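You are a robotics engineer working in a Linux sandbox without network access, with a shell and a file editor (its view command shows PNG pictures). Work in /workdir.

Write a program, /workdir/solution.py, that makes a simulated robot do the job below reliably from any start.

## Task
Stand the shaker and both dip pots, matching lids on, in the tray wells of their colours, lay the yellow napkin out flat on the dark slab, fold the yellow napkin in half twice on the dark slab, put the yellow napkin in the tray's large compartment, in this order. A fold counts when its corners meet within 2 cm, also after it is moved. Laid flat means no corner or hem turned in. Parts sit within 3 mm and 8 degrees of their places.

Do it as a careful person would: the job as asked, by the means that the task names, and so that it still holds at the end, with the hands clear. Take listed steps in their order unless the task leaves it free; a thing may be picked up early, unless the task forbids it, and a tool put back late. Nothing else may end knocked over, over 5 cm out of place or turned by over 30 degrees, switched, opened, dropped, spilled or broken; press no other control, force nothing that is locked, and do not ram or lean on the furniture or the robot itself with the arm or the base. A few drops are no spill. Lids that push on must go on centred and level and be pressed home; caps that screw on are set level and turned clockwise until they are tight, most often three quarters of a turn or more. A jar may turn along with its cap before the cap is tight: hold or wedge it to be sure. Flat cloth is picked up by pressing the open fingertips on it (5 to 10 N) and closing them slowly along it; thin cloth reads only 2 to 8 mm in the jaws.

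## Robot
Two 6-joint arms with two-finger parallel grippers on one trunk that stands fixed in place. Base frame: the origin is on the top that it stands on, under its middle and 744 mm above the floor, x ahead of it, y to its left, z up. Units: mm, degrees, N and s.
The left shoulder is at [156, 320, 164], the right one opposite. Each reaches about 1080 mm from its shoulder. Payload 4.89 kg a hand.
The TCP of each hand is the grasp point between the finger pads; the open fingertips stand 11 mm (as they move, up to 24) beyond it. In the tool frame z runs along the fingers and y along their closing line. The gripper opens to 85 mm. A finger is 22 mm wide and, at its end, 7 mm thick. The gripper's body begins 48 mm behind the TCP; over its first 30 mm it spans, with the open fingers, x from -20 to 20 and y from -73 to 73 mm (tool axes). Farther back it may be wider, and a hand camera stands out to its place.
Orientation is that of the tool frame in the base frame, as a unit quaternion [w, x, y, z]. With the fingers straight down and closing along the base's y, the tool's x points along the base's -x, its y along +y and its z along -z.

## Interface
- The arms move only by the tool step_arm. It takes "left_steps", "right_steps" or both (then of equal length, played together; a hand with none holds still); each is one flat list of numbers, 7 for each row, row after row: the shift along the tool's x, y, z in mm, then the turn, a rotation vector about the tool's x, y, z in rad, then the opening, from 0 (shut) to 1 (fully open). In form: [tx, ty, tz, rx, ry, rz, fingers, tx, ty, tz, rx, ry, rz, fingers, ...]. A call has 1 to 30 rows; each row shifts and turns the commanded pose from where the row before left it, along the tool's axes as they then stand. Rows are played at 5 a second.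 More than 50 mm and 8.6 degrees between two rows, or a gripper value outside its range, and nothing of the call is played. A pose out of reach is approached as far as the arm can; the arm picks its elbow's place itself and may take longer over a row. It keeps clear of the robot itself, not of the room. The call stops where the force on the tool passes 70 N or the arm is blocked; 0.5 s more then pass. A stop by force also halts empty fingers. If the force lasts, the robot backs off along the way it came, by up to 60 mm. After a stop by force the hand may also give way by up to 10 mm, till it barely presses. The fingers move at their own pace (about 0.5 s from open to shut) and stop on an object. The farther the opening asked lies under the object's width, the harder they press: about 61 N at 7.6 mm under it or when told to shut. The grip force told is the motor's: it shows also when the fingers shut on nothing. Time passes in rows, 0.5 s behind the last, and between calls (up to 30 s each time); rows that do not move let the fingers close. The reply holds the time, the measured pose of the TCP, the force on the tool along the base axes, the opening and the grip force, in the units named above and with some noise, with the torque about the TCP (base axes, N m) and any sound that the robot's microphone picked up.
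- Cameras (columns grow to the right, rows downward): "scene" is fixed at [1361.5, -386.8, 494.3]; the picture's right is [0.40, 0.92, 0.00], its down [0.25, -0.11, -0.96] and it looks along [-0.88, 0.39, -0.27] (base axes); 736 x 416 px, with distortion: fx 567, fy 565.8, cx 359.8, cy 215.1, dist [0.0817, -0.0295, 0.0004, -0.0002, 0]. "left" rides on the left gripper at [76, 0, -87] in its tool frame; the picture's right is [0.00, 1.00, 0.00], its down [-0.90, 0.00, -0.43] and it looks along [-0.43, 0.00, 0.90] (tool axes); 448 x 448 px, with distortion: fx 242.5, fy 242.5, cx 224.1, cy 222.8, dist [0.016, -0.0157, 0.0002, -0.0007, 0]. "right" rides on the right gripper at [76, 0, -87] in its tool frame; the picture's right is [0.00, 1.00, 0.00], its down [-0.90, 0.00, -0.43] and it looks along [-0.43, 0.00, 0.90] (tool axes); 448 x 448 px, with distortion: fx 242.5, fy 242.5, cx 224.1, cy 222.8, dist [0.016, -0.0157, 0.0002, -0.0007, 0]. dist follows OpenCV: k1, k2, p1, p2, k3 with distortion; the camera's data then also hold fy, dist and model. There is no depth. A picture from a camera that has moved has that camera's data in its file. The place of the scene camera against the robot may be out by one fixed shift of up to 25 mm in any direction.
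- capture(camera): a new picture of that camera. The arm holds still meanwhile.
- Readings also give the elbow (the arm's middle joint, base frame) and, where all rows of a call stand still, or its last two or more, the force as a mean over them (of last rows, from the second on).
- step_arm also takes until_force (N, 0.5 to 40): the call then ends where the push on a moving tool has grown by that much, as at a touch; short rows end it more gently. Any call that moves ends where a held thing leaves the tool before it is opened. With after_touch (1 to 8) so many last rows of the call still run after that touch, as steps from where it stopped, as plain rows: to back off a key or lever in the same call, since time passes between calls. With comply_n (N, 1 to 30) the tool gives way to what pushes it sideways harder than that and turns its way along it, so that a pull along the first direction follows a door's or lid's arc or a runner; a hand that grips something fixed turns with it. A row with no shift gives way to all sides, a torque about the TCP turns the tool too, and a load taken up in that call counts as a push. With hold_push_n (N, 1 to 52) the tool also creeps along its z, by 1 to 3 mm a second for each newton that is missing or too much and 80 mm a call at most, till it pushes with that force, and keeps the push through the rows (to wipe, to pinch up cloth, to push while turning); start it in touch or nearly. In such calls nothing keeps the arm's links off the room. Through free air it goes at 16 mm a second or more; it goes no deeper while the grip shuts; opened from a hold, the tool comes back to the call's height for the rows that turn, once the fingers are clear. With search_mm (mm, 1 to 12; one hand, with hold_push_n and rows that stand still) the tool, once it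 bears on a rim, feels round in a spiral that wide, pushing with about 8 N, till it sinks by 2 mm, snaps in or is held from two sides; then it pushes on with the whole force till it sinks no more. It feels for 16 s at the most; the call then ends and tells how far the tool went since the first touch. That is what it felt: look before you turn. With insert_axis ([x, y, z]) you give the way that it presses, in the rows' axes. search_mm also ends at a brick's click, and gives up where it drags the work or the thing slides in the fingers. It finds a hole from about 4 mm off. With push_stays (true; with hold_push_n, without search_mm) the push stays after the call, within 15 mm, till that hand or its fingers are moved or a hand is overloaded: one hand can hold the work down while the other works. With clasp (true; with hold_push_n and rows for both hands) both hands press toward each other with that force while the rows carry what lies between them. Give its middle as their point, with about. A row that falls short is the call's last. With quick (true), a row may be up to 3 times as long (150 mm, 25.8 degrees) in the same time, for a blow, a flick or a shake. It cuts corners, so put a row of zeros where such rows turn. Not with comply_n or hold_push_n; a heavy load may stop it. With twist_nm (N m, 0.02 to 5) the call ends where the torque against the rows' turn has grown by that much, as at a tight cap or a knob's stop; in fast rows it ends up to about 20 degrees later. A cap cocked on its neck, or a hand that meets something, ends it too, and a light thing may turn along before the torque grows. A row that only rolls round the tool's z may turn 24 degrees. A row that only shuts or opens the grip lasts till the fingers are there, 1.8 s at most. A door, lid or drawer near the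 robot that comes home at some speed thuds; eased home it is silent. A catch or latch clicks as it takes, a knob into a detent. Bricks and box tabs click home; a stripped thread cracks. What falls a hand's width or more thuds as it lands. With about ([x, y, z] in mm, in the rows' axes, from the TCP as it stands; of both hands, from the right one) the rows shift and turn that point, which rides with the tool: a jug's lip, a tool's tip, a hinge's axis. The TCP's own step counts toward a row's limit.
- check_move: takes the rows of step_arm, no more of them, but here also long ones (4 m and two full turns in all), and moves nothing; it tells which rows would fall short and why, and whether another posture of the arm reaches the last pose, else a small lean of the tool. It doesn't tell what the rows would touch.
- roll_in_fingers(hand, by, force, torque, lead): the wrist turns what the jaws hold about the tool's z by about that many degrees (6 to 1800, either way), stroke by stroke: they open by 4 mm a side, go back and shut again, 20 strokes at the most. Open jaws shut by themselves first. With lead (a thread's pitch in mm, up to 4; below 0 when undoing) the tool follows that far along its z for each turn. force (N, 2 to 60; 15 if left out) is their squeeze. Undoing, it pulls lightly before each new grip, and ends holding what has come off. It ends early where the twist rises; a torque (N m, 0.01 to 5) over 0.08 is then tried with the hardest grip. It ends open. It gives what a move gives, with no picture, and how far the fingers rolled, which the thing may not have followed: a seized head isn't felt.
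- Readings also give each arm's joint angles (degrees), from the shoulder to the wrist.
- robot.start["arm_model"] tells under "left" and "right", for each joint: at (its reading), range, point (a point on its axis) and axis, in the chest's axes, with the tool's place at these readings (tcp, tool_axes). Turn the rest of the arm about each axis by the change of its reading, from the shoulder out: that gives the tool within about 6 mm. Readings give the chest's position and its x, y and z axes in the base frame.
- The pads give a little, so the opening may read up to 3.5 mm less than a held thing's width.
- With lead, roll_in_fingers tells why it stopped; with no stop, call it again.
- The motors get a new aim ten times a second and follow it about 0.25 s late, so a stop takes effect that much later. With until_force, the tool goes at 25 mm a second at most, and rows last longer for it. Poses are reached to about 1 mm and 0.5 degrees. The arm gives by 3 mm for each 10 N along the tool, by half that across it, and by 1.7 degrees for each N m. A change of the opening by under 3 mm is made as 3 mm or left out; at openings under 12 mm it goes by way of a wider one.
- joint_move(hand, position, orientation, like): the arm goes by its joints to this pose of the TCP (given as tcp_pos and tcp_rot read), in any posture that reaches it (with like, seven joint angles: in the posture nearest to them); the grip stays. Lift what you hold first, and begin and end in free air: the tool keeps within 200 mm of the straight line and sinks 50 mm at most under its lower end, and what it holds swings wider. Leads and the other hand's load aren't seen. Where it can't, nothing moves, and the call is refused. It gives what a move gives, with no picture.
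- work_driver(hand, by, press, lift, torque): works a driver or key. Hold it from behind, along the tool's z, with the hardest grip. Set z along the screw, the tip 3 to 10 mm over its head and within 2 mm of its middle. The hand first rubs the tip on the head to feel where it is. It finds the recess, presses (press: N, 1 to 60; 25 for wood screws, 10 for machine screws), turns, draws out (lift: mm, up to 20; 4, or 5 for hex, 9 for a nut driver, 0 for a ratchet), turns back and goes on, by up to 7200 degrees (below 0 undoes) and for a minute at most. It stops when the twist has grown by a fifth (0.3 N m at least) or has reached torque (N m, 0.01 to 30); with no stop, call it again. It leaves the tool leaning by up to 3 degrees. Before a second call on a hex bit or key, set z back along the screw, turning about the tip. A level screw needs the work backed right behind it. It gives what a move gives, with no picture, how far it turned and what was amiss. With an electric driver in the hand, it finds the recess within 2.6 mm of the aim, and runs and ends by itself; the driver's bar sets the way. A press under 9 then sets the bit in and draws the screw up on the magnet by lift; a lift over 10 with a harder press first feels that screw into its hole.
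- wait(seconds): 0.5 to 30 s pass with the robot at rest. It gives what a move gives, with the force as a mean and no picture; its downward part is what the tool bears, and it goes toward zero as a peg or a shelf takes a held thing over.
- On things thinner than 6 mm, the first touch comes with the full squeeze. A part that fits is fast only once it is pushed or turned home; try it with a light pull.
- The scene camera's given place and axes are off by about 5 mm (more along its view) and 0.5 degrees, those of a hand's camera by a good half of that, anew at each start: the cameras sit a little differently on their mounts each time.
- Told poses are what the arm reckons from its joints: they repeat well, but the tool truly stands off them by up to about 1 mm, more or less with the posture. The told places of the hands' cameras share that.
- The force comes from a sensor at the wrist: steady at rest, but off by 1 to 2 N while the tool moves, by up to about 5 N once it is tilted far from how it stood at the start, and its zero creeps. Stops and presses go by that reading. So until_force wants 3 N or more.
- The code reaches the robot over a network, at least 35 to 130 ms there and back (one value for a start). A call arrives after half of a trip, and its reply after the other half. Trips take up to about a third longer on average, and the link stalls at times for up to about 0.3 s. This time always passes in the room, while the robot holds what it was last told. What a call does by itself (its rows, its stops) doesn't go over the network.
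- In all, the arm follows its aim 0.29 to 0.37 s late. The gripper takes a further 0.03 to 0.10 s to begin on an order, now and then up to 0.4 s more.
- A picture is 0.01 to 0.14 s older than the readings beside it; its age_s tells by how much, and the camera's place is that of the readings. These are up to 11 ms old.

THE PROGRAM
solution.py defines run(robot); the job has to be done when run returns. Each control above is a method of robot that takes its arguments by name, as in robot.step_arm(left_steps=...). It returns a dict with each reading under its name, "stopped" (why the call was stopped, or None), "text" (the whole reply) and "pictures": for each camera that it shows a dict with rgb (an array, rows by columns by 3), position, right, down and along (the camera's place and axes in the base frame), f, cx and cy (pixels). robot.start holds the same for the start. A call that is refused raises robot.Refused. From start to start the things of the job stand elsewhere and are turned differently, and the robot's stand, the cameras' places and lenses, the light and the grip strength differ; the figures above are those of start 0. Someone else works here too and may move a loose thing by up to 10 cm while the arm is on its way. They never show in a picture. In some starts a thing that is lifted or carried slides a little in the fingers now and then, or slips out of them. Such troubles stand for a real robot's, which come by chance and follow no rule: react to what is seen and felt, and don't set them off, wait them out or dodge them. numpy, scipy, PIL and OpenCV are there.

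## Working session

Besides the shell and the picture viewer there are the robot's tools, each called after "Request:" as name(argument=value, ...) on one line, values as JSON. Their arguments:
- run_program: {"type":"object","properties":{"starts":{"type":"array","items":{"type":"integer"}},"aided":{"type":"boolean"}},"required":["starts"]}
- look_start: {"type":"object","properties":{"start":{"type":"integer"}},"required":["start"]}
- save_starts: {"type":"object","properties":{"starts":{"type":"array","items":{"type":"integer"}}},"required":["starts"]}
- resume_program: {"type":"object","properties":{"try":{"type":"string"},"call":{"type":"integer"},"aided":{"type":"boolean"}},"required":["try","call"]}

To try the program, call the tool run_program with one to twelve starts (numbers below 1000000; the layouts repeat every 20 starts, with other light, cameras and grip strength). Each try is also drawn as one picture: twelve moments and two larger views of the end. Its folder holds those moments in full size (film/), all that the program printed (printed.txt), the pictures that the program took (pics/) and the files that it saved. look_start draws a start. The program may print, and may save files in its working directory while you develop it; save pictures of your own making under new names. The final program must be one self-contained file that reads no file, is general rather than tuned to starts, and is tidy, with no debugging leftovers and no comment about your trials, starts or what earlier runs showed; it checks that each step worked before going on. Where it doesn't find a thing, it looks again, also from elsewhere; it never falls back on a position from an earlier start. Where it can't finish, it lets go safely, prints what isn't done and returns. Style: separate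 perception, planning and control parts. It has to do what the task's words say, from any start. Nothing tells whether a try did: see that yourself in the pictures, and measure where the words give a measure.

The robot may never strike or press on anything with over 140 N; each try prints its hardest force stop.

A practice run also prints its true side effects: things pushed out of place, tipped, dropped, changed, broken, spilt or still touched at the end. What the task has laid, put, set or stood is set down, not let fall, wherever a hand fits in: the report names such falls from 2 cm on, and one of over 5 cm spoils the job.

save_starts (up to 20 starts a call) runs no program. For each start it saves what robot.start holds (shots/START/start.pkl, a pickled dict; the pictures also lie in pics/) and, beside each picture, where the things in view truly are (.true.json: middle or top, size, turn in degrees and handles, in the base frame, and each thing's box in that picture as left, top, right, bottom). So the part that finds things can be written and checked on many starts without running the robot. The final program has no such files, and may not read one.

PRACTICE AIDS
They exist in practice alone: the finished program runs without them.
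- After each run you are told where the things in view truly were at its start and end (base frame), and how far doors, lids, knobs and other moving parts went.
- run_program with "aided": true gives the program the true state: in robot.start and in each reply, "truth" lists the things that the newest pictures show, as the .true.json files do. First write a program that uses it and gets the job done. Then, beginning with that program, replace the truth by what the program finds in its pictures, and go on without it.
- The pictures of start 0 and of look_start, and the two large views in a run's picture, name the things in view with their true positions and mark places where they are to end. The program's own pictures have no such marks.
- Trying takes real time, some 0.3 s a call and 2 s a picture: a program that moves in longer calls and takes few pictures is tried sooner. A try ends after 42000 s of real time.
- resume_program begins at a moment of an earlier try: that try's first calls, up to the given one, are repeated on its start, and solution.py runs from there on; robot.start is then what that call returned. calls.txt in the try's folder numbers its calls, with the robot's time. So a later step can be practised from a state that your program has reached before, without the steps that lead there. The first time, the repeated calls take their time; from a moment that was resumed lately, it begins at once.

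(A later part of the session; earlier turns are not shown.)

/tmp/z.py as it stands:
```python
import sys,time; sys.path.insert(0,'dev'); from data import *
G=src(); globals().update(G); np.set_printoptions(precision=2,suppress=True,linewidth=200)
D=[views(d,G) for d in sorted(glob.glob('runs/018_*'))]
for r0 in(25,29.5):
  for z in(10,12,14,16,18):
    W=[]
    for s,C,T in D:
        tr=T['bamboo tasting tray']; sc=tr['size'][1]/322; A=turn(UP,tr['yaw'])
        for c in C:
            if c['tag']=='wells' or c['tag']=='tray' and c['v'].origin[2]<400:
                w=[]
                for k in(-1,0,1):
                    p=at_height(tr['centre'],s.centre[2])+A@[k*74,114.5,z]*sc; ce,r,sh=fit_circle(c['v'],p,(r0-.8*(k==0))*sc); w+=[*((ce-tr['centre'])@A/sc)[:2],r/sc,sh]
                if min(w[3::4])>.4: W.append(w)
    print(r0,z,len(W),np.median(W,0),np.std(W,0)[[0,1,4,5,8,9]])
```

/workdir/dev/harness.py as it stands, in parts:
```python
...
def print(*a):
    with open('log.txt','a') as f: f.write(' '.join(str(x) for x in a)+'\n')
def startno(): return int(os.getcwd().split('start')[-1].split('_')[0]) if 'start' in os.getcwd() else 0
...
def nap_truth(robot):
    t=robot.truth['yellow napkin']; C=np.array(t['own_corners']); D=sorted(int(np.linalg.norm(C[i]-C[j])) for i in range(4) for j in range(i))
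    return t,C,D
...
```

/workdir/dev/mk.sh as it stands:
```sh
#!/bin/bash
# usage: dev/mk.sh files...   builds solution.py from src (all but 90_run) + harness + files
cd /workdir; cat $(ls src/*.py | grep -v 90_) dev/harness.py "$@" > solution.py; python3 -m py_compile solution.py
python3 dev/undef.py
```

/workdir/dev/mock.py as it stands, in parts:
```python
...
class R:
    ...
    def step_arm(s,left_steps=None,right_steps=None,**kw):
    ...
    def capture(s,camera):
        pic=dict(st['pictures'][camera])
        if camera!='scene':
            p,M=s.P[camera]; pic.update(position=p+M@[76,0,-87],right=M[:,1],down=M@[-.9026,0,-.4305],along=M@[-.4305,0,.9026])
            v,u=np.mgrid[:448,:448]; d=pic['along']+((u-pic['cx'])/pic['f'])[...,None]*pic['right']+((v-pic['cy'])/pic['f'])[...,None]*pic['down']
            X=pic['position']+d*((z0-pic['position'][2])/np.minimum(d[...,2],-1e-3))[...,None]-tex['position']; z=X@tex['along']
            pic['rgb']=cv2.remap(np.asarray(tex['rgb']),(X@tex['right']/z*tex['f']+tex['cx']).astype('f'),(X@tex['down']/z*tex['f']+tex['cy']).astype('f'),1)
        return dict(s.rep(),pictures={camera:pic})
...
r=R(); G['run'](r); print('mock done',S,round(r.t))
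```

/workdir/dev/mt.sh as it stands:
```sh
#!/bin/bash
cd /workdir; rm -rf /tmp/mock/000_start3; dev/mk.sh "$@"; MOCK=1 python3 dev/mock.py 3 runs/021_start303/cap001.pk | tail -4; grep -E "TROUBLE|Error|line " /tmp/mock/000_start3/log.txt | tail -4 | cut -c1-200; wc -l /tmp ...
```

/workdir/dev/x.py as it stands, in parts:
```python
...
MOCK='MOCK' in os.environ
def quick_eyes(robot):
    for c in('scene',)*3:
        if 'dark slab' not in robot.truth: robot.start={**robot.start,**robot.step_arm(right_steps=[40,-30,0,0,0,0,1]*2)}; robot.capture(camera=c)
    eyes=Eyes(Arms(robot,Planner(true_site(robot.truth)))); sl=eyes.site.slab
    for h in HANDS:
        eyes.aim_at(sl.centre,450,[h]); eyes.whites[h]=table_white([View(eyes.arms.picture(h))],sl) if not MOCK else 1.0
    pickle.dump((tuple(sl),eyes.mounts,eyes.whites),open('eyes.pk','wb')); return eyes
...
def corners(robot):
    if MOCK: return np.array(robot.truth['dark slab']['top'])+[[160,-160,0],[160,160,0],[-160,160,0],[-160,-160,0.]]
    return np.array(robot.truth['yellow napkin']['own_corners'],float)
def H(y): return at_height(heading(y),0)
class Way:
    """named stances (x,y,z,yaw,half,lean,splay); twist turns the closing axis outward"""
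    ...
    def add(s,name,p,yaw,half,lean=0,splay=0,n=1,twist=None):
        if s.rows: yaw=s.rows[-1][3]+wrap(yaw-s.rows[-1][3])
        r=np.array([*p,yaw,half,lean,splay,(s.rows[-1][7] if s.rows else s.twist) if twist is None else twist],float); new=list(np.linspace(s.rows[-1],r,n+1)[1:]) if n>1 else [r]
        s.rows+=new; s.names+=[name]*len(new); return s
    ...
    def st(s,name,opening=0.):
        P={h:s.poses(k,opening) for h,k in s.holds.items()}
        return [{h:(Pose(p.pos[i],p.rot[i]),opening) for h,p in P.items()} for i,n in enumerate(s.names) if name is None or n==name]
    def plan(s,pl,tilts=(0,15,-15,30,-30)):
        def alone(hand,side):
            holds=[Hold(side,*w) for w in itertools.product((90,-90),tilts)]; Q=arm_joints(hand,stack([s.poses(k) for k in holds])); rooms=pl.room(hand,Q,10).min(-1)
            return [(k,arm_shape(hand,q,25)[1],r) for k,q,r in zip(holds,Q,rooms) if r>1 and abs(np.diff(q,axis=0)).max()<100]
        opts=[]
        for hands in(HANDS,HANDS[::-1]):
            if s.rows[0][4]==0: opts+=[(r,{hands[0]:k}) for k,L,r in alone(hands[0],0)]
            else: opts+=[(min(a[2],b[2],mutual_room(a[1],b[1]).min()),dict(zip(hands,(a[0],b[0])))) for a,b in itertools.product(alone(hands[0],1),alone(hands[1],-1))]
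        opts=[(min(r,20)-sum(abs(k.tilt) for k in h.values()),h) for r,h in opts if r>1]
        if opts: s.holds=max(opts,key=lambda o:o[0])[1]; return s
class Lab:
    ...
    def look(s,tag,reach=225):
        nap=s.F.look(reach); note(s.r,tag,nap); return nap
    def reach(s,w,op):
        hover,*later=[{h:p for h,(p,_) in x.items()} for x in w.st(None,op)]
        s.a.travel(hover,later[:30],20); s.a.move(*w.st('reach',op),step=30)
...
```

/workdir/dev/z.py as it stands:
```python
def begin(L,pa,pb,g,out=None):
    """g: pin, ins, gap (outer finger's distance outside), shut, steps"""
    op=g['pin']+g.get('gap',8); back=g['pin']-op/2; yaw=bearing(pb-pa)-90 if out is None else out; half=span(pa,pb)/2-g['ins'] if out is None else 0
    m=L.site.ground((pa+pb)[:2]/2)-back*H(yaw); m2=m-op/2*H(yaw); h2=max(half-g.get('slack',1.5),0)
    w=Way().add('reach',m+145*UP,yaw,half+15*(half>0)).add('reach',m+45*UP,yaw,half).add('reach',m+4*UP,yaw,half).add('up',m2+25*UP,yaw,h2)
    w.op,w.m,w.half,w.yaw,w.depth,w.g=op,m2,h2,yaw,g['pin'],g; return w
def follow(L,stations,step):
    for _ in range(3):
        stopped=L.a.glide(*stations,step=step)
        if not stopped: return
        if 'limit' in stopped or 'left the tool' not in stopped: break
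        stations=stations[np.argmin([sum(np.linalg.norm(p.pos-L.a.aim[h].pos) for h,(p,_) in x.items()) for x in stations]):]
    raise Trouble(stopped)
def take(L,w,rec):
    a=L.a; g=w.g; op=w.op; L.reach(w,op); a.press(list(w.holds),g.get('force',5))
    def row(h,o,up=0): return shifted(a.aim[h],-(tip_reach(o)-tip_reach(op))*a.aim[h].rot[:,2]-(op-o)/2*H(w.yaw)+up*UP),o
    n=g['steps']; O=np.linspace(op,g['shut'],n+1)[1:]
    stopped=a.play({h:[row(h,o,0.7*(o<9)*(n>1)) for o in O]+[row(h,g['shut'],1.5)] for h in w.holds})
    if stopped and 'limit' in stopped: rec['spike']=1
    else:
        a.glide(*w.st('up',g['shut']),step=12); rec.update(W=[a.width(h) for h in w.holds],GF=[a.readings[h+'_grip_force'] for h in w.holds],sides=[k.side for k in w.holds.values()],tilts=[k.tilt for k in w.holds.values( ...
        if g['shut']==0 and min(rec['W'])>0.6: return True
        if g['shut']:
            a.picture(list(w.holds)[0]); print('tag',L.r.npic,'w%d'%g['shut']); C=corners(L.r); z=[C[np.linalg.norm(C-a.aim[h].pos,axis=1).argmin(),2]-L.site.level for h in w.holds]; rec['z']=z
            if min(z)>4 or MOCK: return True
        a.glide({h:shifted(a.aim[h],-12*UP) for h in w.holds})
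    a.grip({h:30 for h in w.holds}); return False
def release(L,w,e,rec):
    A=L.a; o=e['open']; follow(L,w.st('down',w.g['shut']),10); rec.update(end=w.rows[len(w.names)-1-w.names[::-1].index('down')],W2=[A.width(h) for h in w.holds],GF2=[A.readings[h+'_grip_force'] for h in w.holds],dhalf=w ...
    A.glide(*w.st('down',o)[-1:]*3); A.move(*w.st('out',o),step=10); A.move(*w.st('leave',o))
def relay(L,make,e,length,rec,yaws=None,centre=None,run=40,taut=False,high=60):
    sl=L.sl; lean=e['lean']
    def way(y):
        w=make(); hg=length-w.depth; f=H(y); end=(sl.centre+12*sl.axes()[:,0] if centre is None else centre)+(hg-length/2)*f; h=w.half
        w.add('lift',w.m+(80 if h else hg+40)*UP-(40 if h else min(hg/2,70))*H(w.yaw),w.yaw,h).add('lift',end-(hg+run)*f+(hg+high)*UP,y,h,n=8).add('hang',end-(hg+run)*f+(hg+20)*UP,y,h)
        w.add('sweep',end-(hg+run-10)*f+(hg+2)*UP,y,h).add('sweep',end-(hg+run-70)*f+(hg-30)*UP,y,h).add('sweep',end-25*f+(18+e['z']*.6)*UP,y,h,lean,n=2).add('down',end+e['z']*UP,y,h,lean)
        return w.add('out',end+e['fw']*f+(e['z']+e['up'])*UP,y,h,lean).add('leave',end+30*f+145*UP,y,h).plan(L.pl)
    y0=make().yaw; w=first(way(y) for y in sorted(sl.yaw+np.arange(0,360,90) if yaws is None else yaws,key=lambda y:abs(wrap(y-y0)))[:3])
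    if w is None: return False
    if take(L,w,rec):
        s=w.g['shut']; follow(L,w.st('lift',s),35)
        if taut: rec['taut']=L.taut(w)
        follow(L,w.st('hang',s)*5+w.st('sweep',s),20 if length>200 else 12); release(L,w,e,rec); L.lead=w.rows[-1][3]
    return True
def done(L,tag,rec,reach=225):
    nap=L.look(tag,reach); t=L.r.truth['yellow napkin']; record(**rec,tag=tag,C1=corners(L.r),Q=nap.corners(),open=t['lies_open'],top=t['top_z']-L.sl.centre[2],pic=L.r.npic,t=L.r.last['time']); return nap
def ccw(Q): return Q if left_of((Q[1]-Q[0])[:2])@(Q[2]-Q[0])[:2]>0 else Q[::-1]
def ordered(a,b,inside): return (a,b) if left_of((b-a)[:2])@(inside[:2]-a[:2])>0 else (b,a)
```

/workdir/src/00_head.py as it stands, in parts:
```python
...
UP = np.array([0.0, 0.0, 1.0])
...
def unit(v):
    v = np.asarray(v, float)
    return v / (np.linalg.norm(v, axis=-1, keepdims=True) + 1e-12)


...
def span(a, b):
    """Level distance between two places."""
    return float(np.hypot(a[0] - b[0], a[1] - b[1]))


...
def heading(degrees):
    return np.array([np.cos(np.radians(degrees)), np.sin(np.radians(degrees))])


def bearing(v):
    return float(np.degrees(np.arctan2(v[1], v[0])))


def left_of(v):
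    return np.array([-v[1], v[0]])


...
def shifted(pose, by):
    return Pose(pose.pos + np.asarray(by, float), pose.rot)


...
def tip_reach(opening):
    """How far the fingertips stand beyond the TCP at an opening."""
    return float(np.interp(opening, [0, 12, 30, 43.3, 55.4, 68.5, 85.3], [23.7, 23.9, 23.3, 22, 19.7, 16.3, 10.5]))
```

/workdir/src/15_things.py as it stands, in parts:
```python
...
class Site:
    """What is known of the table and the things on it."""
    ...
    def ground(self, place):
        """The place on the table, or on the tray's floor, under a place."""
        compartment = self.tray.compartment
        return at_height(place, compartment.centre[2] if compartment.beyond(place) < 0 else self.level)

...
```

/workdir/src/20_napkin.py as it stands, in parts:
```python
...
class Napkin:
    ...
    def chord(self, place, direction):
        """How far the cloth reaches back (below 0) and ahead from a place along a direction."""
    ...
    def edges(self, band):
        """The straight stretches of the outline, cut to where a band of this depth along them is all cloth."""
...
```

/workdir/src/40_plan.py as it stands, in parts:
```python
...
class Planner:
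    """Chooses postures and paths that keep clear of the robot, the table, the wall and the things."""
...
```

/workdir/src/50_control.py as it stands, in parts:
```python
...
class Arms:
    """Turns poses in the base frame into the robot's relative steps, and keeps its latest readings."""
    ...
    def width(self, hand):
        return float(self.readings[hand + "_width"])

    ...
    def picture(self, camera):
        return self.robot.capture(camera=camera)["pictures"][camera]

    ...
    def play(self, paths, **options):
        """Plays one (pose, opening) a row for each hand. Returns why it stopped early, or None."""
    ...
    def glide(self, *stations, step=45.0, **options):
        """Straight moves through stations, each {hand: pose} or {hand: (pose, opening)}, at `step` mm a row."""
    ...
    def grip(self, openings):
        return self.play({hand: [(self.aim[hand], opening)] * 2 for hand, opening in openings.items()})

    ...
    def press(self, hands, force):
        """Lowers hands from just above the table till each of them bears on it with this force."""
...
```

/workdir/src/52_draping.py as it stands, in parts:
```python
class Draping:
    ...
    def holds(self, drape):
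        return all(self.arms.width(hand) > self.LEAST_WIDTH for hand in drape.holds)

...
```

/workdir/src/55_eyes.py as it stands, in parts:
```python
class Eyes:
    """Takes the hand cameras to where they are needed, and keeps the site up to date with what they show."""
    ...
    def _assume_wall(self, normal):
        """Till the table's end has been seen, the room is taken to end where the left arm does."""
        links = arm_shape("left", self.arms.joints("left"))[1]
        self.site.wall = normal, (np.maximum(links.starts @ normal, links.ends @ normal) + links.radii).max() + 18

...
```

View /tmp/m.png

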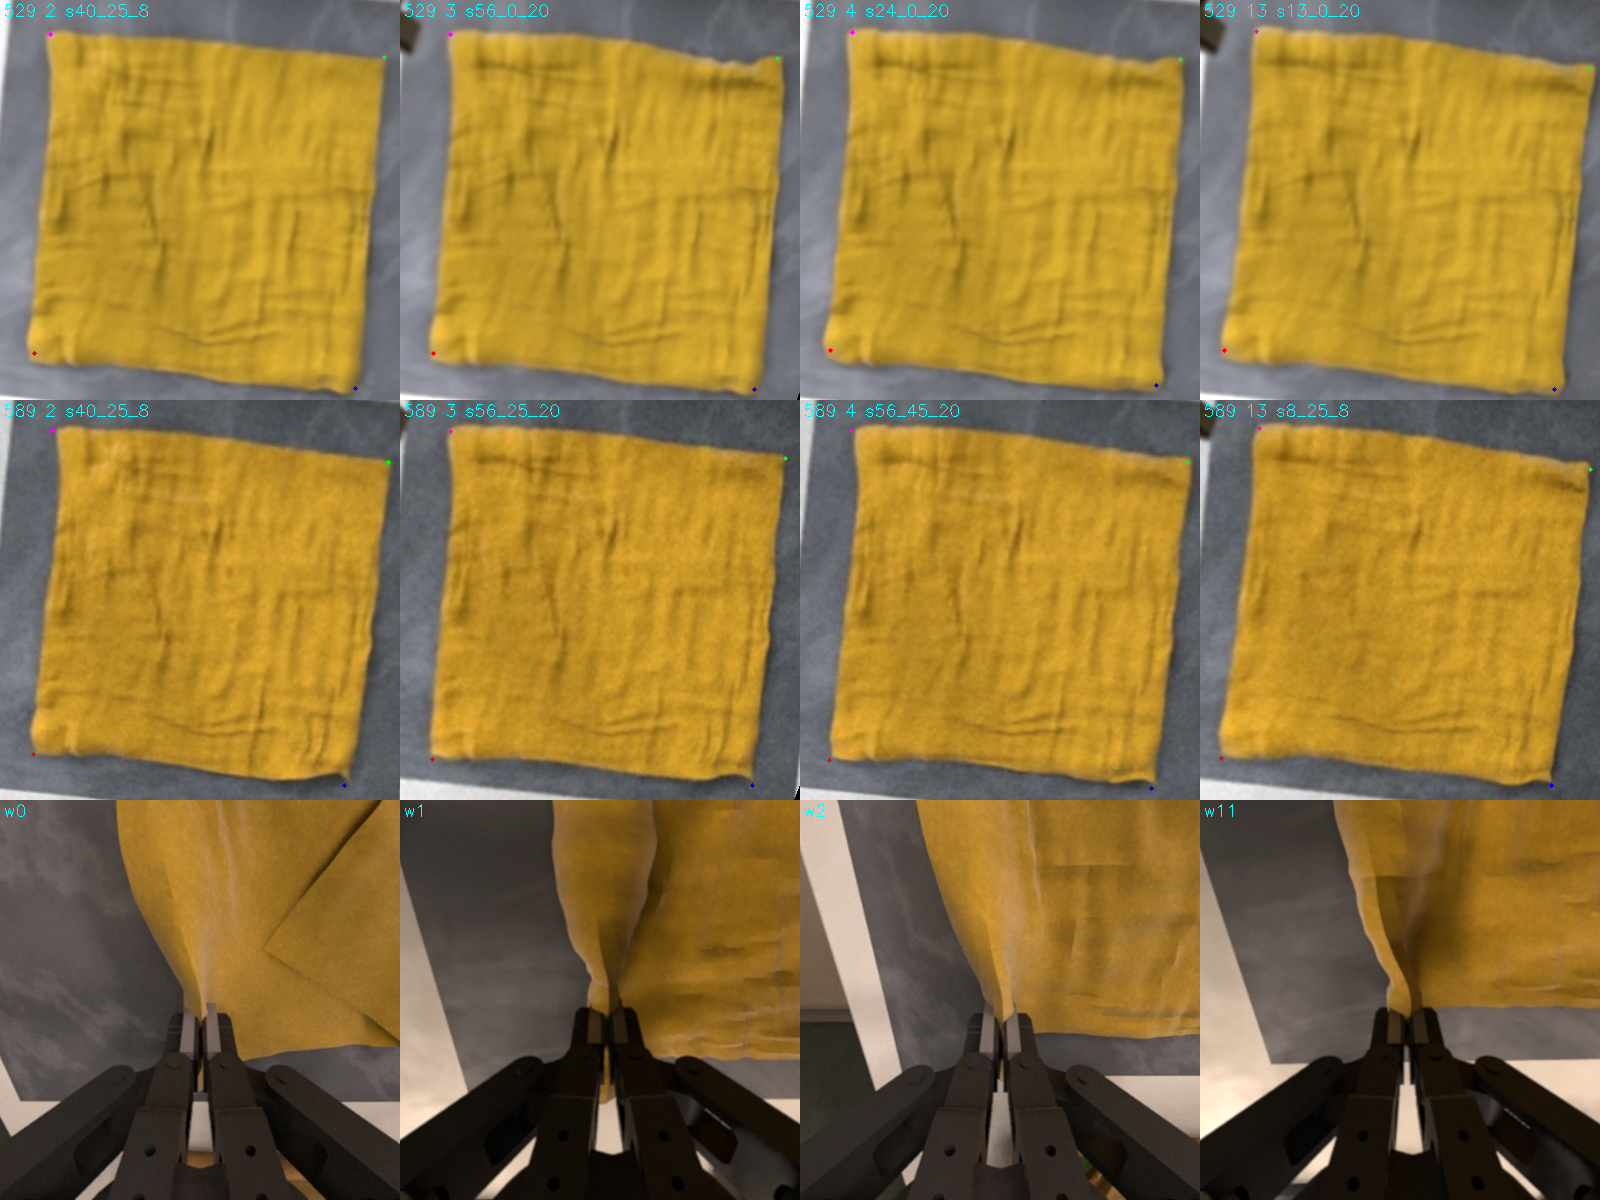

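```bash
cd /workdir
python3 - <<'E'
import sys; sys.path.insert(0,'dev')
s=open('dev/z.py').read()
a=s.index('def begin'); b=s.index('def follow')
s=s[:a]+'''def begin(L,pa,pb,g,out=None):
    """g: pin (edge grip) or op (ridge grip), ins (pair), gap (outer finger's distance outside)"""
    yaw=bearing(pb-pa)-90 if out is None else out
    if out is None: u=unit((pb-pa)[:2]); ia,ib=np.broadcast_to(g['ins'],2); pa,pb=pa[:2]+ia*u,pb[:2]-ib*u
    if 'pin' in g: op=g['pin']+g.get('gap',8); back=g['pin']-op/2; slide=.5
    else: op,back,slide=g['op'],0,0
    half=span(pa,pb)/2; m=L.site.ground((pa+pb)[:2]/2)-back*H(yaw); m2=m-op*slide*H(yaw); h2=max(half-g.get('slack',1.5),0)
    w=Way().add('reach',m+145*UP,yaw,half+15*(half>0)).add('reach',m+45*UP,yaw,half).add('reach',m+g.get('z',4)*UP,yaw,half).add('up',m2+25*UP,yaw,h2)
    w.op,w.m,w.half,w.yaw,w.depth,w.g,w.slide=op,m2,h2,yaw,g.get('pin',op/2),g,slide; return w
'''+s[b:]
s=s.replace("def follow(L,stations,step):\n","def follow(L,stations,step):\n    stations=[{h:(p,L.a.opening[h]) for h,(p,_) in x.items()} for x in stations]\n")
a=s.index('def take'); b=s.index('def release')
s=s[:a]+'''def take(L,w,rec):
    a=L.a; g=w.g; op=w.op; L.reach(w,op); a.press(list(w.holds),g.get('force',5)); GF=lambda h:a.readings[h+'_grip_force']
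    def row(h,o,up=0): return shifted(a.aim[h],-(tip_reach(o)-tip_reach(op))*a.aim[h].rot[:,2]-(op-o)*w.slide*H(w.yaw)+up*UP),o
    n=g.get('steps',6); O=np.linspace(op,2.5,n+1)[1:]
    stopped=a.play({h:[row(h,o,0.7*(o<9)) for o in O]+[row(h,2.5,1.5)] for h in w.holds})
    if stopped and 'limit' in stopped: rec['spike']=1
    else:
        for o in(1.6,0.7):
            loose=[h for h in w.holds if GF(h)<5]
            if loose: a.play({h:[(a.aim[h],o)] for h in loose})
        follow(L,w.st('up'),12); rec.update(W=[a.width(h) for h in w.holds],GF=[GF(h) for h in w.holds],O=[a.opening[h] for h in w.holds],sides=[k.side for k in w.holds.values()],tilts=[k.tilt for k in w.holds.values()],m=w.m,yaw=w.yaw)
        if min(rec['W'])>1 and min(rec['GF'])>2 or MOCK: return True
        a.glide({h:shifted(a.aim[h],-12*UP) for h in w.holds})
    a.grip({h:30 for h in w.holds}); return False
'''+s[b:]
s=s.replace(",w.g['shut'])",")").replace("s=w.g['shut']; ","s=0; ")
s=s.replace("        follow(L,w.st('hang',s)*5+","        if length<200: follow(L,w.st('lift')[-1:]*5,20); L.a.picture('scene'); print('tag',L.r.npic,'h'); rec['Ch']=corners(L.r)\n        follow(L,w.st('hang',s)*5+")
s+='''
def classic(L,pa,pb,ta,tb,g,e,rec,peak=0.7):
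    """edge pa->pb (cloth on its left) goes onto ta, tb"""
    w=begin(L,pa,pb,g); y=bearing(tb-ta)-90; f=-H(y); ia,ib=np.broadcast_to(g['ins'],2); end=L.site.ground((ta+tb)[:2]/2+(ia-ib)/2*heading(y+90))+(e['past']-w.depth)*f; h=w.half; r=span(w.m,end)/2; ln=-e['lean']
    w.add('arc',w.m+0.35*(end-w.m)+peak*r*UP,y,h,ln*.3,n=2).add('arc',w.m+0.55*(end-w.m)+peak*r*UP,y,h,ln*.7).add('arc',end-20*f+(16+e['z'])*UP,y,h,ln,n=2).add('down',end+e['z']*UP,y,h,ln)
    w.add('out',end+e['fw']*f+(e['z']+e['up'])*UP,y,h,ln).add('leave',end+30*f+145*UP,y,h+20*(h>0))
    if not w.plan(L.pl): return False
    if take(L,w,rec): follow(L,w.st('arc'),15); release(L,w,e,rec); L.lead=y
    return True
E4=dict(lean=-25,open=30,z=8,fw=30,up=2); E2=dict(lean=35,open=14,z=8,fw=22,up=26)
def flatten(L,ins=48):
    nap=L.look('s0'); e=max([e for e in nap.edges(50) if 130<span(e.start,e.end)<350],key=lambda e:span(e.start,e.end)+200*e.square.sum()); c1=corners(L.r)[1]
    g=dict(pin=35,ins=(32,13) if span(e.start,c1)<span(e.end,c1) else (13,32)); rec=dict(op='p1',g=g,e=E4)
    if not relay(L,lambda:begin(L,e.start,e.end,g),E4,322,rec): print('no plan p1')
    nap=done(L,'s1',rec)
    for _ in range(3):
        C=corners(L.r); a,b=ordered(*C[:2],nap.centre); u=unit((b-a)[:2]); n=left_of(u); g=dict(pin=35,ins=ins); rec=dict(op='p2',g=g,e=E4)
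        a,b=[p[:2]+(40+nap.chord(p[:2]+s*ins*u+40*n,n)[0]+1.5)*n for p,s in((a,1),(b,-1))]
        relay(L,lambda:begin(L,a,b,g),E4,322,rec); nap=done(L,'s2',rec)
        if nap_truth(L.r)[2][0]>302 or MOCK: return nap
def closeup(L,p,tag):
    L.eyes.look(L.site.ground(p[:2]),260,tilts=(8,20),sight=8); print('tag',L.r.npic,'z'+tag)
'''
open('dev/z.py','w').write(s)
s=open('dev/x.py').read()
s=s.replace("""    for c in('scene',)*3:
        if 'dark slab' not in robot.truth: robot.start={**robot.start,**robot.step_arm(right_steps=[40,-30,0,0,0,0,1]*2)}; robot.capture(camera=c)
""","""    if 'dark slab' not in robot.truth:
        e=Eyes(Arms(robot,Planner(Site()))); e._assume_wall(np.array([0,1.,0])); e.look((320,-40,0),520); robot.start=robot.last
""").replace("opts=[(min(r,20)-sum(abs(k.tilt) for k in h.values()),h)","opts=[(min(r,20)-sum((k.tilt/10)**2 for k in h.values()),h)")
open('dev/x.py','w').write(s)
E
cat > dev/e34.py <<'E'
def main(robot):
    L=Lab(robot); k=startno()//20%12; nap=flatten(L); C=corners(robot); S=span(C[2],C[3]); R3=dict(lean=40,open=14,z=8,fw=45,up=0,past=8)
    rec=dict(op='f1',C0=C,Q0=nap.corners())
    if k%3:
        pa,pb=C[2]+S/2*unit(C[1]-C[2]),C[3]+S/2*unit(C[0]-C[3]); pa,pb=ordered(pa,pb,C[0]); g=dict(op=(38,30)[k%3-1],ins=24,force=6); rec.update(g=g)
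        relay(L,lambda:begin(L,pa,pb,g),E2,S/2,rec,run=60); tag='f1r%d'%g['op']
    else:
        i,j=(0,1) if left_of((C[1]-C[0])[:2])@(C[2]-C[0])[:2]>0 else (1,0); g=dict(pin=32,ins=48); rec.update(g=g); classic(L,C[i],C[j],C[3-i],C[3-j],g,R3,rec); tag='f1c'
    nap=done(L,tag,rec,190); C=corners(robot); closeup(L,C[0],'1'); closeup(L,C[1],'1')
    Q=ccw(nap.corners()) if not MOCK else C[:,:2]*[.5,1]+[150,0]
    Q=np.roll(Q,-np.argmin((Q+np.roll(Q,-1,0))@heading(L.lead)),0)  # Q0->Q1 is the open edge
    rec=dict(op='f2',C0=C,Q0=Q); kind=k%4
    if kind<3 and k not in(4,10):
        pa,pb=(Q[0]+Q[1])/2,(Q[2]+Q[3])/2; g=dict(op=38,ins=((12,16),(12,16),(6,16))[kind],force=(7,14,10)[kind],z=5); rec.update(g=g); tag='f2r%d'%kind
        relay(L,lambda:begin(L,pa,pb,g),E2,S/2,rec,run=60)
    else:
        g=dict(pin=35,ins=(40,14),z=5); g2=dict(g,ins=(14,40)); rec.update(g=g); tag='f2c'; e=dict(R3,z=10,up=15,fw=30)
        classic(L,Q[1],Q[2],Q[0],Q[3],g,e,rec) or classic(L,Q[3],Q[0],Q[2],Q[1],g2,e,rec) or print('no plan f2')
    nap=done(L,tag,rec,150); closeup(L,corners(robot).mean(0),'2')
    for rep in range(3):
        if nap_truth(robot)[2][5]>60 and not MOCK: break
        Q=ccw(nap.corners()) if not MOCK else corners(robot)[:,:2]*.5+[150,0]; M=(Q+np.roll(Q,1,0))/2; i=np.argmax(M@heading(L.lead)); p=M[i]; y=bearing(Q[i]-Q[i-1])-90
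        g=dict(pin=(20,28,36)[(k//2+rep)%3],gap=10,z=6); rec=dict(op='carry',g=g,C0=corners(robot),Q0=Q)
        relay(L,lambda:begin(L,p,p,g,y),E2,span(p,M[i-2])+5,rec,yaws=[y],run=35,high=100); nap=done(L,'c%d'%g['pin'],rec,150); closeup(L,corners(robot).mean(0),'3')
E
timeout 500 dev/mt.sh dev/x.py dev/z.py dev/e34.py; sed 's/k=startno()\/\/20%12/k=1/' dev/e34.py > /tmp/e.py; timeout 500 dev/mt.sh dev/x.py dev/z.py /tmp/e.py; grep "no plan" /tmp/mock/000_start3/log.txt; dev/mk.sh dev/x.py dev/z.py dev/e34.py
```

```text
mock done 3 323
7 /tmp/mock/000_start3/rec.jsonl
mock done 3 379
7 /tmp/mock/000_start3/rec.jsonl
```

Request:
run_program(starts=[729,754,778,789,814,838,849,874,898,909,934,958], aided=true)

```text
start 729: the program ran to its end; ended at 193 s after 90 calls; force stops 0; side effects: none; picture: runs/026_start729/film.png
truly, at the start (base frame, mm): bamboo tasting tray middle [323.0, 432.0, 1.0], turned -102.0 degrees; salsa pot middle [409.0, -265.0, 12.0], turned -143.0 degrees; salsa pot lid middle [322.0, -407.0, 4.0], turned 134.0 degrees; guacamole pot middle [431.0, -389.0, 12.0], turned 157.0 degrees; guacamole pot lid middle [156.0, -314.0, 4.0], turned 41.0 degrees; pepper shaker middle [313.0, -288.0, 21.0], turned 127.0 degrees; yellow napkin middle [323.0, 13.0, -4.0], its own corners [[328.0, 116.0, -9.0], [461.0, 163.0, -9.0], [391.0, 68.0, -7.0], [277.0, -161.0, -8.0]], 43% lying open; dark slab top [313.0, 25.0, -10.0], turned -96.0 degrees; tray's large compartment top [278.0, 441.0, -3.0], turned -102.0 degrees
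truly, at the end (base frame, mm): bamboo tasting tray middle [323.0, 432.0, 1.0], turned -102.0 degrees; salsa pot middle [409.0, -265.0, 12.0], turned -143.0 degrees; salsa pot lid middle [322.0, -407.0, 4.0], turned 134.0 degrees; guacamole pot middle [431.0, -389.0, 12.0], turned 157.0 degrees; guacamole pot lid middle [156.0, -314.0, 4.0], turned 41.0 degrees; pepper shaker middle [313.0, -288.0, 21.0], turned 127.0 degrees; yellow napkin middle [330.0, 32.0, -7.0], its own corners [[494.0, 88.0, -9.0], [504.0, 86.0, -8.0], [182.0, 128.0, -9.0], [178.0, 121.0, -9.0]], 50% lying open; dark slab top [313.0, 25.0, -10.0], turned -96.0 degrees; tray's large compartment top [278.0, 441.0, -3.0], turned -102.0 degrees

start 754: the program ran to its end; ended at 54 s after 33 calls; force stops 0; side effects: none; picture: runs/026_start754/film.png
truly, at the start (base frame, mm): bamboo tasting tray middle [341.0, 461.0, 9.0], turned -35.0 degrees; salsa pot middle [297.0, -421.0, 19.0], turned -149.0 degrees; salsa pot lid middle [479.0, -225.0, 12.0], turned 147.0 degrees; guacamole pot middle [411.0, -441.0, 19.0], turned 160.0 degrees; guacamole pot lid middle [418.0, -335.0, 12.0], turned -110.0 degrees; pepper shaker middle [95.0, -279.0, 27.0], turned -41.0 degrees; yellow napkin middle [295.0, 32.0, 5.0], its own corners [[286.0, 133.0, 1.0], [412.0, 199.0, 0.0], [356.0, 94.0, 2.0], [270.0, -146.0, 1.0]], 44% lying open; dark slab top [331.0, 31.0, -1.0], turned -96.0 degrees; tray's large compartment top [316.0, 428.0, 5.0], turned -35.0 degrees
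truly, at the end (base frame, mm): bamboo tasting tray middle [341.0, 461.0, 9.0], turned -35.0 degrees; salsa pot middle [297.0, -421.0, 19.0], turned -149.0 degrees; salsa pot lid middle [479.0, -225.0, 12.0], turned 147.0 degrees; guacamole pot middle [411.0, -441.0, 19.0], turned 160.0 degrees; guacamole pot lid middle [418.0, -335.0, 12.0], turned -110.0 degrees; pepper shaker middle [95.0, -279.0, 27.0], turned -41.0 degrees; yellow napkin middle [296.0, 35.0, 4.0], its own corners [[291.0, 136.0, 3.0], [406.0, 197.0, 0.0], [356.0, 99.0, 2.0], [270.0, -140.0, 0.0]], 41% lying open; dark slab top [331.0, 31.0, -1.0], turned -96.0 degrees; tray's large compartment top [316.0, 428.0, 5.0], turned -35.0 degrees
EXC cent call last):
  File "solution.py", line 1611, in run
    try: main(Proxy(robot))
         ~~~~^^^^^^^^^^^^^^
  File "solution.py", line 1779, in main
    rec=dict(op='f1',C0=C,Q0=nap.corners())
                             ^^^^^^^^^^^
AttributeError: 'NoneType' object has no attribute 'corners'

start 778: the program ran to its end; ended at 234 s after 102 calls; force stops 0; side effects: none; picture: runs/026_start778/film.png
truly, at the start (base frame, mm): bamboo tasting tray middle [356.0, 391.0, 1.0], turned 94.0 degrees; salsa pot middle [228.0, -448.0, 11.0], turned 121.0 degrees; salsa pot lid middle [183.0, -323.0, 4.0], turned 97.0 degrees; guacamole pot middle [460.0, -287.0, 11.0], turned 51.0 degrees; guacamole pot lid middle [235.0, -241.0, 4.0], turned 2.0 degrees; pepper shaker middle [342.0, -363.0, 20.0], turned -177.0 degrees; yellow napkin middle [294.0, 39.0, -4.0], its own corners [[299.0, 141.0, -8.0], [431.0, 189.0, -9.0], [362.0, 92.0, -7.0], [245.0, -135.0, -8.0]], 43% lying open; dark slab top [318.0, 12.0, -9.0],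 turned -93.0 degrees; tray's large compartment top [400.0, 395.0, -3.0], turned 94.0 degrees
truly, at the end (base frame, mm): bamboo tasting tray middle [356.0, 391.0, 1.0], turned 94.0 degrees; salsa pot middle [228.0, -448.0, 11.0], turned 121.0 degrees; salsa pot lid middle [183.0, -323.0, 4.0], turned 97.0 degrees; guacamole pot middle [460.0, -287.0, 11.0], turned 51.0 degrees; guacamole pot lid middle [235.0, -241.0, 4.0], turned 2.0 degrees; pepper shaker middle [342.0, -363.0, 20.0], turned -177.0 degrees; yellow napkin middle [302.0, -14.0, -5.0], its own corners [[457.0, -157.0, -4.0], [187.0, -158.0, 2.0], [152.0, 162.0, -9.0], [465.0, 75.0, -9.0]], 75% lying open; dark slab top [318.0, 12.0, -9.0], turned -93.0 degrees; tray's large compartment top [400.0, 395.0, -3.0], turned 94.0 degrees
EXC cent call last):
  File "solution.py", line 1611, in run
    try: main(Proxy(robot))
         ~~~~^^^^^^^^^^^^^^
  File "solution.py", line 1779, in main
    rec=dict(op='f1',C0=C,Q0=nap.corners())
                             ^^^^^^^^^^^
AttributeError: 'NoneType' object has no attribute 'corners'

start 789: the program ran to its end; ended at 158 s after 87 calls; force stops 0; side effects: none; picture: runs/026_start789/film.png
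truly, at the start (base frame, mm): bamboo tasting tray middle [323.0, 432.0, 1.0], turned -102.0 degrees; salsa pot middle [409.0, -265.0, 12.0], turned -143.0 degrees; salsa pot lid middle [321.0, -407.0, 4.0], turned 134.0 degrees; guacamole pot middle [431.0, -389.0, 12.0], turned 157.0 degrees; guacamole pot lid middle [156.0, -314.0, 4.0], turned 41.0 degrees; pepper shaker middle [313.0, -288.0, 21.0], turned 127.0 degrees; yellow napkin middle [323.0, 13.0, -4.0], its own corners [[328.0, 116.0, -9.0], [461.0, 162.0, -9.0], [391.0, 68.0, -7.0], [277.0, -161.0, -8.0]], 43% lying open; dark slab top [313.0, 25.0, -10.0], turned -96.0 degrees; tray's large compartment top [278.0, 441.0, -3.0], turned -102.0 degrees
truly, at the end (base frame, mm): bamboo tasting tray middle [323.0, 432.0, 1.0], turned -102.0 degrees; salsa pot middle [409.0, -265.0, 12.0], turned -143.0 degrees; salsa pot lid middle [321.0, -407.0, 4.0], turned 134.0 degrees; guacamole pot middle [431.0, -389.0, 12.0], turned 157.0 degrees; guacamole pot lid middle [156.0, -314.0, 4.0], turned 41.0 degrees; pepper shaker middle [313.0, -288.0, 21.0], turned 127.0 degrees; yellow napkin middle [327.0, 108.0, -8.0], its own corners [[502.0, 166.0, 4.0], [489.0, 170.0, -9.0], [168.0, 182.0, -9.0], [198.0, 217.0, -9.0]], 51% lying open; dark slab top [313.0, 25.0, -10.0], turned -96.0 degrees; tray's large compartment top [278.0, 441.0, -3.0], turned -102.0 degrees

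start 814: the program ran to its end; ended at 166 s after 74 calls; force stops 0; side effects: none; picture: runs/026_start814/film.png
truly, at the start (base frame, mm): bamboo tasting tray middle [341.0, 461.0, 9.0], turned -35.0 degrees; salsa pot middle [297.0, -421.0, 19.0], turned -149.0 degrees; salsa pot lid middle [479.0, -225.0, 12.0], turned 147.0 degrees; guacamole pot middle [411.0, -441.0, 19.0], turned 160.0 degrees; guacamole pot lid middle [418.0, -335.0, 12.0], turned -110.0 degrees; pepper shaker middle [95.0, -279.0, 27.0], turned -41.0 degrees; yellow napkin middle [295.0, 32.0, 5.0], its own corners [[286.0, 133.0, 1.0], [412.0, 199.0, 0.0], [356.0, 94.0, 2.0], [270.0, -146.0, 1.0]], 44% lying open; dark slab top [331.0, 31.0, -1.0], turned -96.0 degrees; tray's large compartment top [316.0, 428.0, 5.0], turned -35.0 degrees
truly, at the end (base frame, mm): bamboo tasting tray middle [341.0, 461.0, 9.0], turned -35.0 degrees; salsa pot middle [297.0, -421.0, 19.0], turned -149.0 degrees; salsa pot lid middle [479.0, -225.0, 12.0], turned 147.0 degrees; guacamole pot middle [411.0, -441.0, 19.0], turned 160.0 degrees; guacamole pot lid middle [418.0, -335.0, 12.0], turned -110.0 degrees; pepper shaker middle [95.0, -279.0, 27.0], turned -41.0 degrees; yellow napkin middle [348.0, 27.0, 2.0], its own corners [[484.0, -143.0, 5.0], [509.0, 170.0, 0.0], [220.0, 202.0, 0.0], [185.0, -121.0, 2.0]], 90% lying open; dark slab top [331.0, 31.0, -1.0], turned -96.0 degrees; tray's large compartment top [316.0, 428.0, 5.0], turned -35.0 degrees; spice tin leaflet middle [-193.0, 81.0, 140.0], turned -96.0 degrees
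EXC py", line 1173, in travel
    self._give_up(short[1], then[int(short[2]) - 1][short[1]])
    ~~~~~~~~~~~~~^^^^^^^^^^^^^^^^^^^^^^^^^^^^^^^^^^^^^^^^^^^^^
  File "solution.py", line 1177, in _give_up
    raise NoWay("no clear way for the %s arm" % hand)
<run_path>.NoWay: no clear way for the right arm

start 838: the program ran to its end; ended at 84 s after 56 calls; force stops 0; side effects: none; picture: runs/026_start838/film.png
truly, at the start (base frame, mm): bamboo tasting tray middle [356.0, 391.0, 1.0], turned 94.0 degrees; salsa pot middle [229.0, -448.0, 11.0], turned 121.0 degrees; salsa pot lid middle [183.0, -323.0, 4.0], turned 97.0 degrees; guacamole pot middle [460.0, -287.0, 11.0], turned 51.0 degrees; guacamole pot lid middle [235.0, -241.0, 4.0], turned 2.0 degrees; pepper shaker middle [342.0, -363.0, 20.0], turned -177.0 degrees; yellow napkin middle [294.0, 39.0, -4.0], its own corners [[299.0, 141.0, -8.0], [431.0, 189.0, -9.0], [362.0, 92.0, -7.0], [245.0, -135.0, -8.0]], 43% lying open; dark slab top [318.0, 12.0, -9.0], turned -93.0 degrees; tray's large compartment top [400.0, 395.0, -3.0], turned 94.0 degrees
truly, at the end (base frame, mm): bamboo tasting tray middle [356.0, 391.0, 1.0], turned 94.0 degrees; salsa pot middle [229.0, -448.0, 11.0], turned 121.0 degrees; salsa pot lid middle [183.0, -323.0, 4.0], turned 97.0 degrees; guacamole pot middle [460.0, -287.0, 11.0], turned 51.0 degrees; guacamole pot lid middle [235.0, -241.0, 4.0], turned 2.0 degrees; pepper shaker middle [342.0, -363.0, 20.0], turned -177.0 degrees; yellow napkin middle [294.0, 42.0, -4.0], its own corners [[301.0, 143.0, -5.0], [419.0, 184.0, -9.0], [364.0, 95.0, -6.0], [246.0, -128.0, -7.0]], 42% lying open; dark slab top [318.0, 12.0, -9.0], turned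 -93.0 degrees; tray's large compartment top [400.0, 395.0, -3.0], turned 94.0 degrees
EXC olution.py", line 1517, in look
    return self.eyes.see_napkin(self.site.slab.centre, reach)
           ~~~~~~~~~~~~~~~~~~~~^^^^^^^^^^^^^^^^^^^^^^^^^^^^^^
  File "solution.py", line 1357, in see_napkin
    raise Trouble("the napkin isn't to be seen")
<run_path>.Trouble: the napkin isn't to be seen

start 849: the program ran to its end; ended at 194 s after 87 calls; force stops 0; side effects: none; picture: runs/026_start849/film.png
truly, at the start (base frame, mm): bamboo tasting tray middle [323.0, 432.0, 1.0], turned -102.0 degrees; salsa pot middle [409.0, -265.0, 12.0], turned -143.0 degrees; salsa pot lid middle [322.0, -407.0, 4.0], turned 134.0 degrees; guacamole pot middle [431.0, -389.0, 12.0], turned 157.0 degrees; guacamole pot lid middle [156.0, -314.0, 4.0], turned 41.0 degrees; pepper shaker middle [313.0, -288.0, 21.0], turned 127.0 degrees; yellow napkin middle [323.0, 13.0, -4.0], its own corners [[328.0, 116.0, -9.0], [461.0, 163.0, -9.0], [391.0, 68.0, -7.0], [277.0, -161.0, -8.0]], 43% lying open; dark slab top [313.0, 25.0, -10.0], turned -96.0 degrees; tray's large compartment top [278.0, 441.0, -3.0], turned -102.0 degrees
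truly, at the end (base frame, mm): bamboo tasting tray middle [323.0, 432.0, 1.0], turned -102.0 degrees; salsa pot middle [409.0, -265.0, 12.0], turned -143.0 degrees; salsa pot lid middle [322.0, -407.0, 4.0], turned 134.0 degrees; guacamole pot middle [431.0, -389.0, 12.0], turned 157.0 degrees; guacamole pot lid middle [156.0, -314.0, 4.0], turned 41.0 degrees; pepper shaker middle [313.0, -288.0, 21.0], turned 127.0 degrees; yellow napkin middle [334.0, 30.0, -7.0], its own corners [[496.0, 85.0, -9.0], [507.0, 85.0, -9.0], [187.0, 127.0, -8.0], [197.0, 101.0, -9.0]], 50% lying open; dark slab top [313.0, 25.0, -10.0], turned -96.0 degrees; tray's large compartment top [278.0, 441.0, -3.0], turned -102.0 degrees

start 874: the program ran to its end; ended at 306 s after 154 calls; force stops 0; side effects: none; picture: runs/026_start874/film.png
truly, at the start (base frame, mm): bamboo tasting tray middle [341.0, 461.0, 9.0], turned -35.0 degrees; salsa pot middle [297.0, -421.0, 19.0], turned -149.0 degrees; salsa pot lid middle [479.0, -225.0, 12.0], turned 147.0 degrees; guacamole pot middle [411.0, -441.0, 19.0], turned 160.0 degrees; guacamole pot lid middle [418.0, -335.0, 12.0], turned -110.0 degrees; pepper shaker middle [95.0, -279.0, 27.0], turned -41.0 degrees; yellow napkin middle [295.0, 32.0, 5.0], its own corners [[286.0, 133.0, 1.0], [412.0, 199.0, 0.0], [356.0, 94.0, 2.0], [270.0, -146.0, 1.0]], 44% lying open; dark slab top [331.0, 31.0, -1.0], turned -96.0 degrees; tray's large compartment top [316.0, 428.0, 5.0], turned -35.0 degrees
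truly, at the end (base frame, mm): bamboo tasting tray middle [341.0, 461.0, 9.0], turned -35.0 degrees; salsa pot middle [297.0, -421.0, 19.0], turned -149.0 degrees; salsa pot lid middle [479.0, -225.0, 12.0], turned 147.0 degrees; guacamole pot middle [411.0, -441.0, 19.0], turned 160.0 degrees; guacamole pot lid middle [418.0, -335.0, 12.0], turned -110.0 degrees; pepper shaker middle [95.0, -279.0, 27.0], turned -41.0 degrees; yellow napkin middle [355.0, 42.0, 6.0], its own corners [[490.0, 94.0, 0.0], [431.0, 42.0, 1.0], [434.0, 50.0, 0.0], [445.0, 86.0, 24.0]], 30% lying open; dark slab top [331.0, 31.0, -1.0], turned -96.0 degrees; tray's large compartment top [316.0, 428.0, 5.0], turned -35.0 degrees

start 898: the program ran to its end; ended at 242 s after 102 calls; force stops 0; side effects: none; picture: runs/026_start898/film.png
truly, at the start (base frame, mm): bamboo tasting tray middle [356.0, 391.0, 1.0], turned 94.0 degrees; salsa pot middle [229.0, -448.0, 11.0], turned 121.0 degrees; salsa pot lid middle [183.0, -323.0, 4.0], turned 97.0 degrees; guacamole pot middle [460.0, -287.0, 11.0], turned 51.0 degrees; guacamole pot lid middle [235.0, -241.0, 4.0], turned 2.0 degrees; pepper shaker middle [342.0, -363.0, 20.0], turned -177.0 degrees; yellow napkin middle [294.0, 39.0, -4.0], its own corners [[299.0, 141.0, -8.0], [431.0, 189.0, -9.0], [362.0, 92.0, -7.0], [245.0, -135.0, -8.0]], 43% lying open; dark slab top [318.0, 12.0, -9.0], turned -93.0 degrees; tray's large compartment top [400.0, 395.0, -3.0], turned 94.0 degrees
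truly, at the end (base frame, mm): bamboo tasting tray middle [356.0, 391.0, 1.0], turned 94.0 degrees; salsa pot middle [229.0, -448.0, 11.0], turned 121.0 degrees; salsa pot lid middle [183.0, -323.0, 4.0], turned 97.0 degrees; guacamole pot middle [460.0, -287.0, 11.0], turned 51.0 degrees; guacamole pot lid middle [235.0, -241.0, 4.0], turned 2.0 degrees; pepper shaker middle [342.0, -363.0, 20.0], turned -177.0 degrees; yellow napkin middle [336.0, 21.0, -6.0], its own corners [[512.0, 64.0, -8.0], [495.0, 88.0, -9.0], [170.0, 102.0, -9.0], [191.0, 101.0, -9.0]], 51% lying open; dark slab top [318.0, 12.0, -9.0], turned -93.0 degrees; tray's large compartment top [400.0, 395.0, -3.0], turned 94.0 degrees

start 909: the program ran to its end; ended at 179 s after 90 calls; force stops 0; side effects: none; picture: runs/026_start909/film.png
truly, at the start (base frame, mm): bamboo tasting tray middle [323.0, 432.0, 1.0], turned -102.0 degrees; salsa pot middle [409.0, -265.0, 12.0], turned -143.0 degrees; salsa pot lid middle [322.0, -407.0, 4.0], turned 134.0 degrees; guacamole pot middle [431.0, -389.0, 12.0], turned 157.0 degrees; guacamole pot lid middle [156.0, -314.0, 4.0], turned 41.0 degrees; pepper shaker middle [313.0, -288.0, 21.0], turned 127.0 degrees; yellow napkin middle [323.0, 13.0, -4.0], its own corners [[328.0, 116.0, -9.0], [461.0, 163.0, -9.0], [391.0, 68.0, -7.0], [277.0, -161.0, -8.0]], 43% lying open; dark slab top [313.0, 25.0, -10.0], turned -96.0 degrees; tray's large compartment top [278.0, 441.0, -3.0], turned -102.0 degrees
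truly, at the end (base frame, mm): bamboo tasting tray middle [323.0, 432.0, 1.0], turned -102.0 degrees; salsa pot middle [409.0, -265.0, 12.0], turned -143.0 degrees; salsa pot lid middle [322.0, -407.0, 4.0], turned 134.0 degrees; guacamole pot middle [431.0, -389.0, 12.0], turned 157.0 degrees; guacamole pot lid middle [156.0, -314.0, 4.0], turned 41.0 degrees; pepper shaker middle [313.0, -288.0, 21.0], turned 127.0 degrees; yellow napkin middle [322.0, 34.0, -8.0], its own corners [[492.0, 88.0, -9.0], [491.0, 92.0, -9.0], [175.0, 128.0, -9.0], [173.0, 126.0, -9.0]], 51% lying open; dark slab top [313.0, 25.0, -10.0], turned -96.0 degrees; tray's large compartment top [278.0, 441.0, -3.0], turned -102.0 degrees

start 934: the program ran to its end; ended at 185 s after 89 calls; force stops 0; side effects: none; picture: runs/026_start934/film.png
truly, at the start (base frame, mm): bamboo tasting tray middle [341.0, 461.0, 9.0], turned -35.0 degrees; salsa pot middle [297.0, -421.0, 19.0], turned -149.0 degrees; salsa pot lid middle [479.0, -225.0, 12.0], turned 147.0 degrees; guacamole pot middle [411.0, -441.0, 19.0], turned 160.0 degrees; guacamole pot lid middle [418.0, -335.0, 12.0], turned -110.0 degrees; pepper shaker middle [95.0, -279.0, 27.0], turned -41.0 degrees; yellow napkin middle [295.0, 32.0, 5.0], its own corners [[286.0, 133.0, 1.0], [412.0, 199.0, 0.0], [356.0, 94.0, 2.0], [270.0, -146.0, 1.0]], 44% lying open; dark slab top [331.0, 31.0, -1.0], turned -96.0 degrees; tray's large compartment top [316.0, 428.0, 5.0], turned -35.0 degrees
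truly, at the end (base frame, mm): bamboo tasting tray middle [341.0, 461.0, 9.0], turned -35.0 degrees; salsa pot middle [297.0, -421.0, 19.0], turned -149.0 degrees; salsa pot lid middle [479.0, -225.0, 12.0], turned 147.0 degrees; guacamole pot middle [411.0, -441.0, 19.0], turned 160.0 degrees; guacamole pot lid middle [418.0, -335.0, 12.0], turned -110.0 degrees; pepper shaker middle [95.0, -279.0, 27.0], turned -41.0 degrees; yellow napkin middle [347.0, 47.0, 0.0], its own corners [[428.0, -118.0, 10.0], [516.0, 156.0, 0.0], [212.0, 220.0, 0.0], [177.0, -102.0, 1.0]], 87% lying open; dark slab top [331.0, 31.0, -1.0], turned -96.0 degrees; tray's large compartment top [316.0, 428.0, 5.0], turned -35.0 degrees
EXC cent call last):
  File "solution.py", line 1611, in run
    try: main(Proxy(robot))
         ~~~~^^^^^^^^^^^^^^
  File "solution.py", line 1779, in main
    rec=dict(op='f1',C0=C,Q0=nap.corners())
                             ^^^^^^^^^^^
AttributeError: 'NoneType' object has no attribute 'corners'

start 958: the program ran to its end; ended at 236 s after 104 calls; force stops 0; side effects: none; picture: runs/026_start958/film.png
truly, at the start (base frame, mm): bamboo tasting tray middle [356.0, 391.0, 1.0], turned 94.0 degrees; salsa pot middle [228.0, -448.0, 11.0], turned 121.0 degrees; salsa pot lid middle [183.0, -323.0, 4.0], turned 97.0 degrees; guacamole pot middle [460.0, -287.0, 11.0], turned 51.0 degrees; guacamole pot lid middle [235.0, -241.0, 4.0], turned 2.0 degrees; pepper shaker middle [342.0, -363.0, 20.0], turned -177.0 degrees; yellow napkin middle [294.0, 39.0, -4.0], its own corners [[299.0, 141.0, -8.0], [431.0, 189.0, -9.0], [362.0, 92.0, -7.0], [245.0, -135.0, -8.0]], 43% lying open; dark slab top [318.0, 12.0, -9.0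], turned -93.0 degrees; tray's large compartment top [400.0, 395.0, -3.0], turned 94.0 degrees
truly, at the end (base frame, mm): bamboo tasting tray middle [356.0, 391.0, 1.0], turned 94.0 degrees; salsa pot middle [228.0, -448.0, 11.0], turned 121.0 degrees; salsa pot lid middle [183.0, -323.0, 4.0], turned 97.0 degrees; guacamole pot middle [460.0, -287.0, 11.0], turned 51.0 degrees; guacamole pot lid middle [235.0, -241.0, 4.0], turned 2.0 degrees; pepper shaker middle [342.0, -363.0, 20.0], turned -177.0 degrees; yellow napkin middle [330.0, 100.0, -6.0], its own corners [[487.0, 167.0, 7.0], [484.0, 174.0, -9.0], [181.0, 186.0, -9.0], [203.0, 140.0, 7.0]], 47% lying open; dark slab top [318.0, 12.0, -9.0], turned -93.0 degrees; tray's large compartment top [400.0, 395.0, -3.0], turned 94.0 degrees
```

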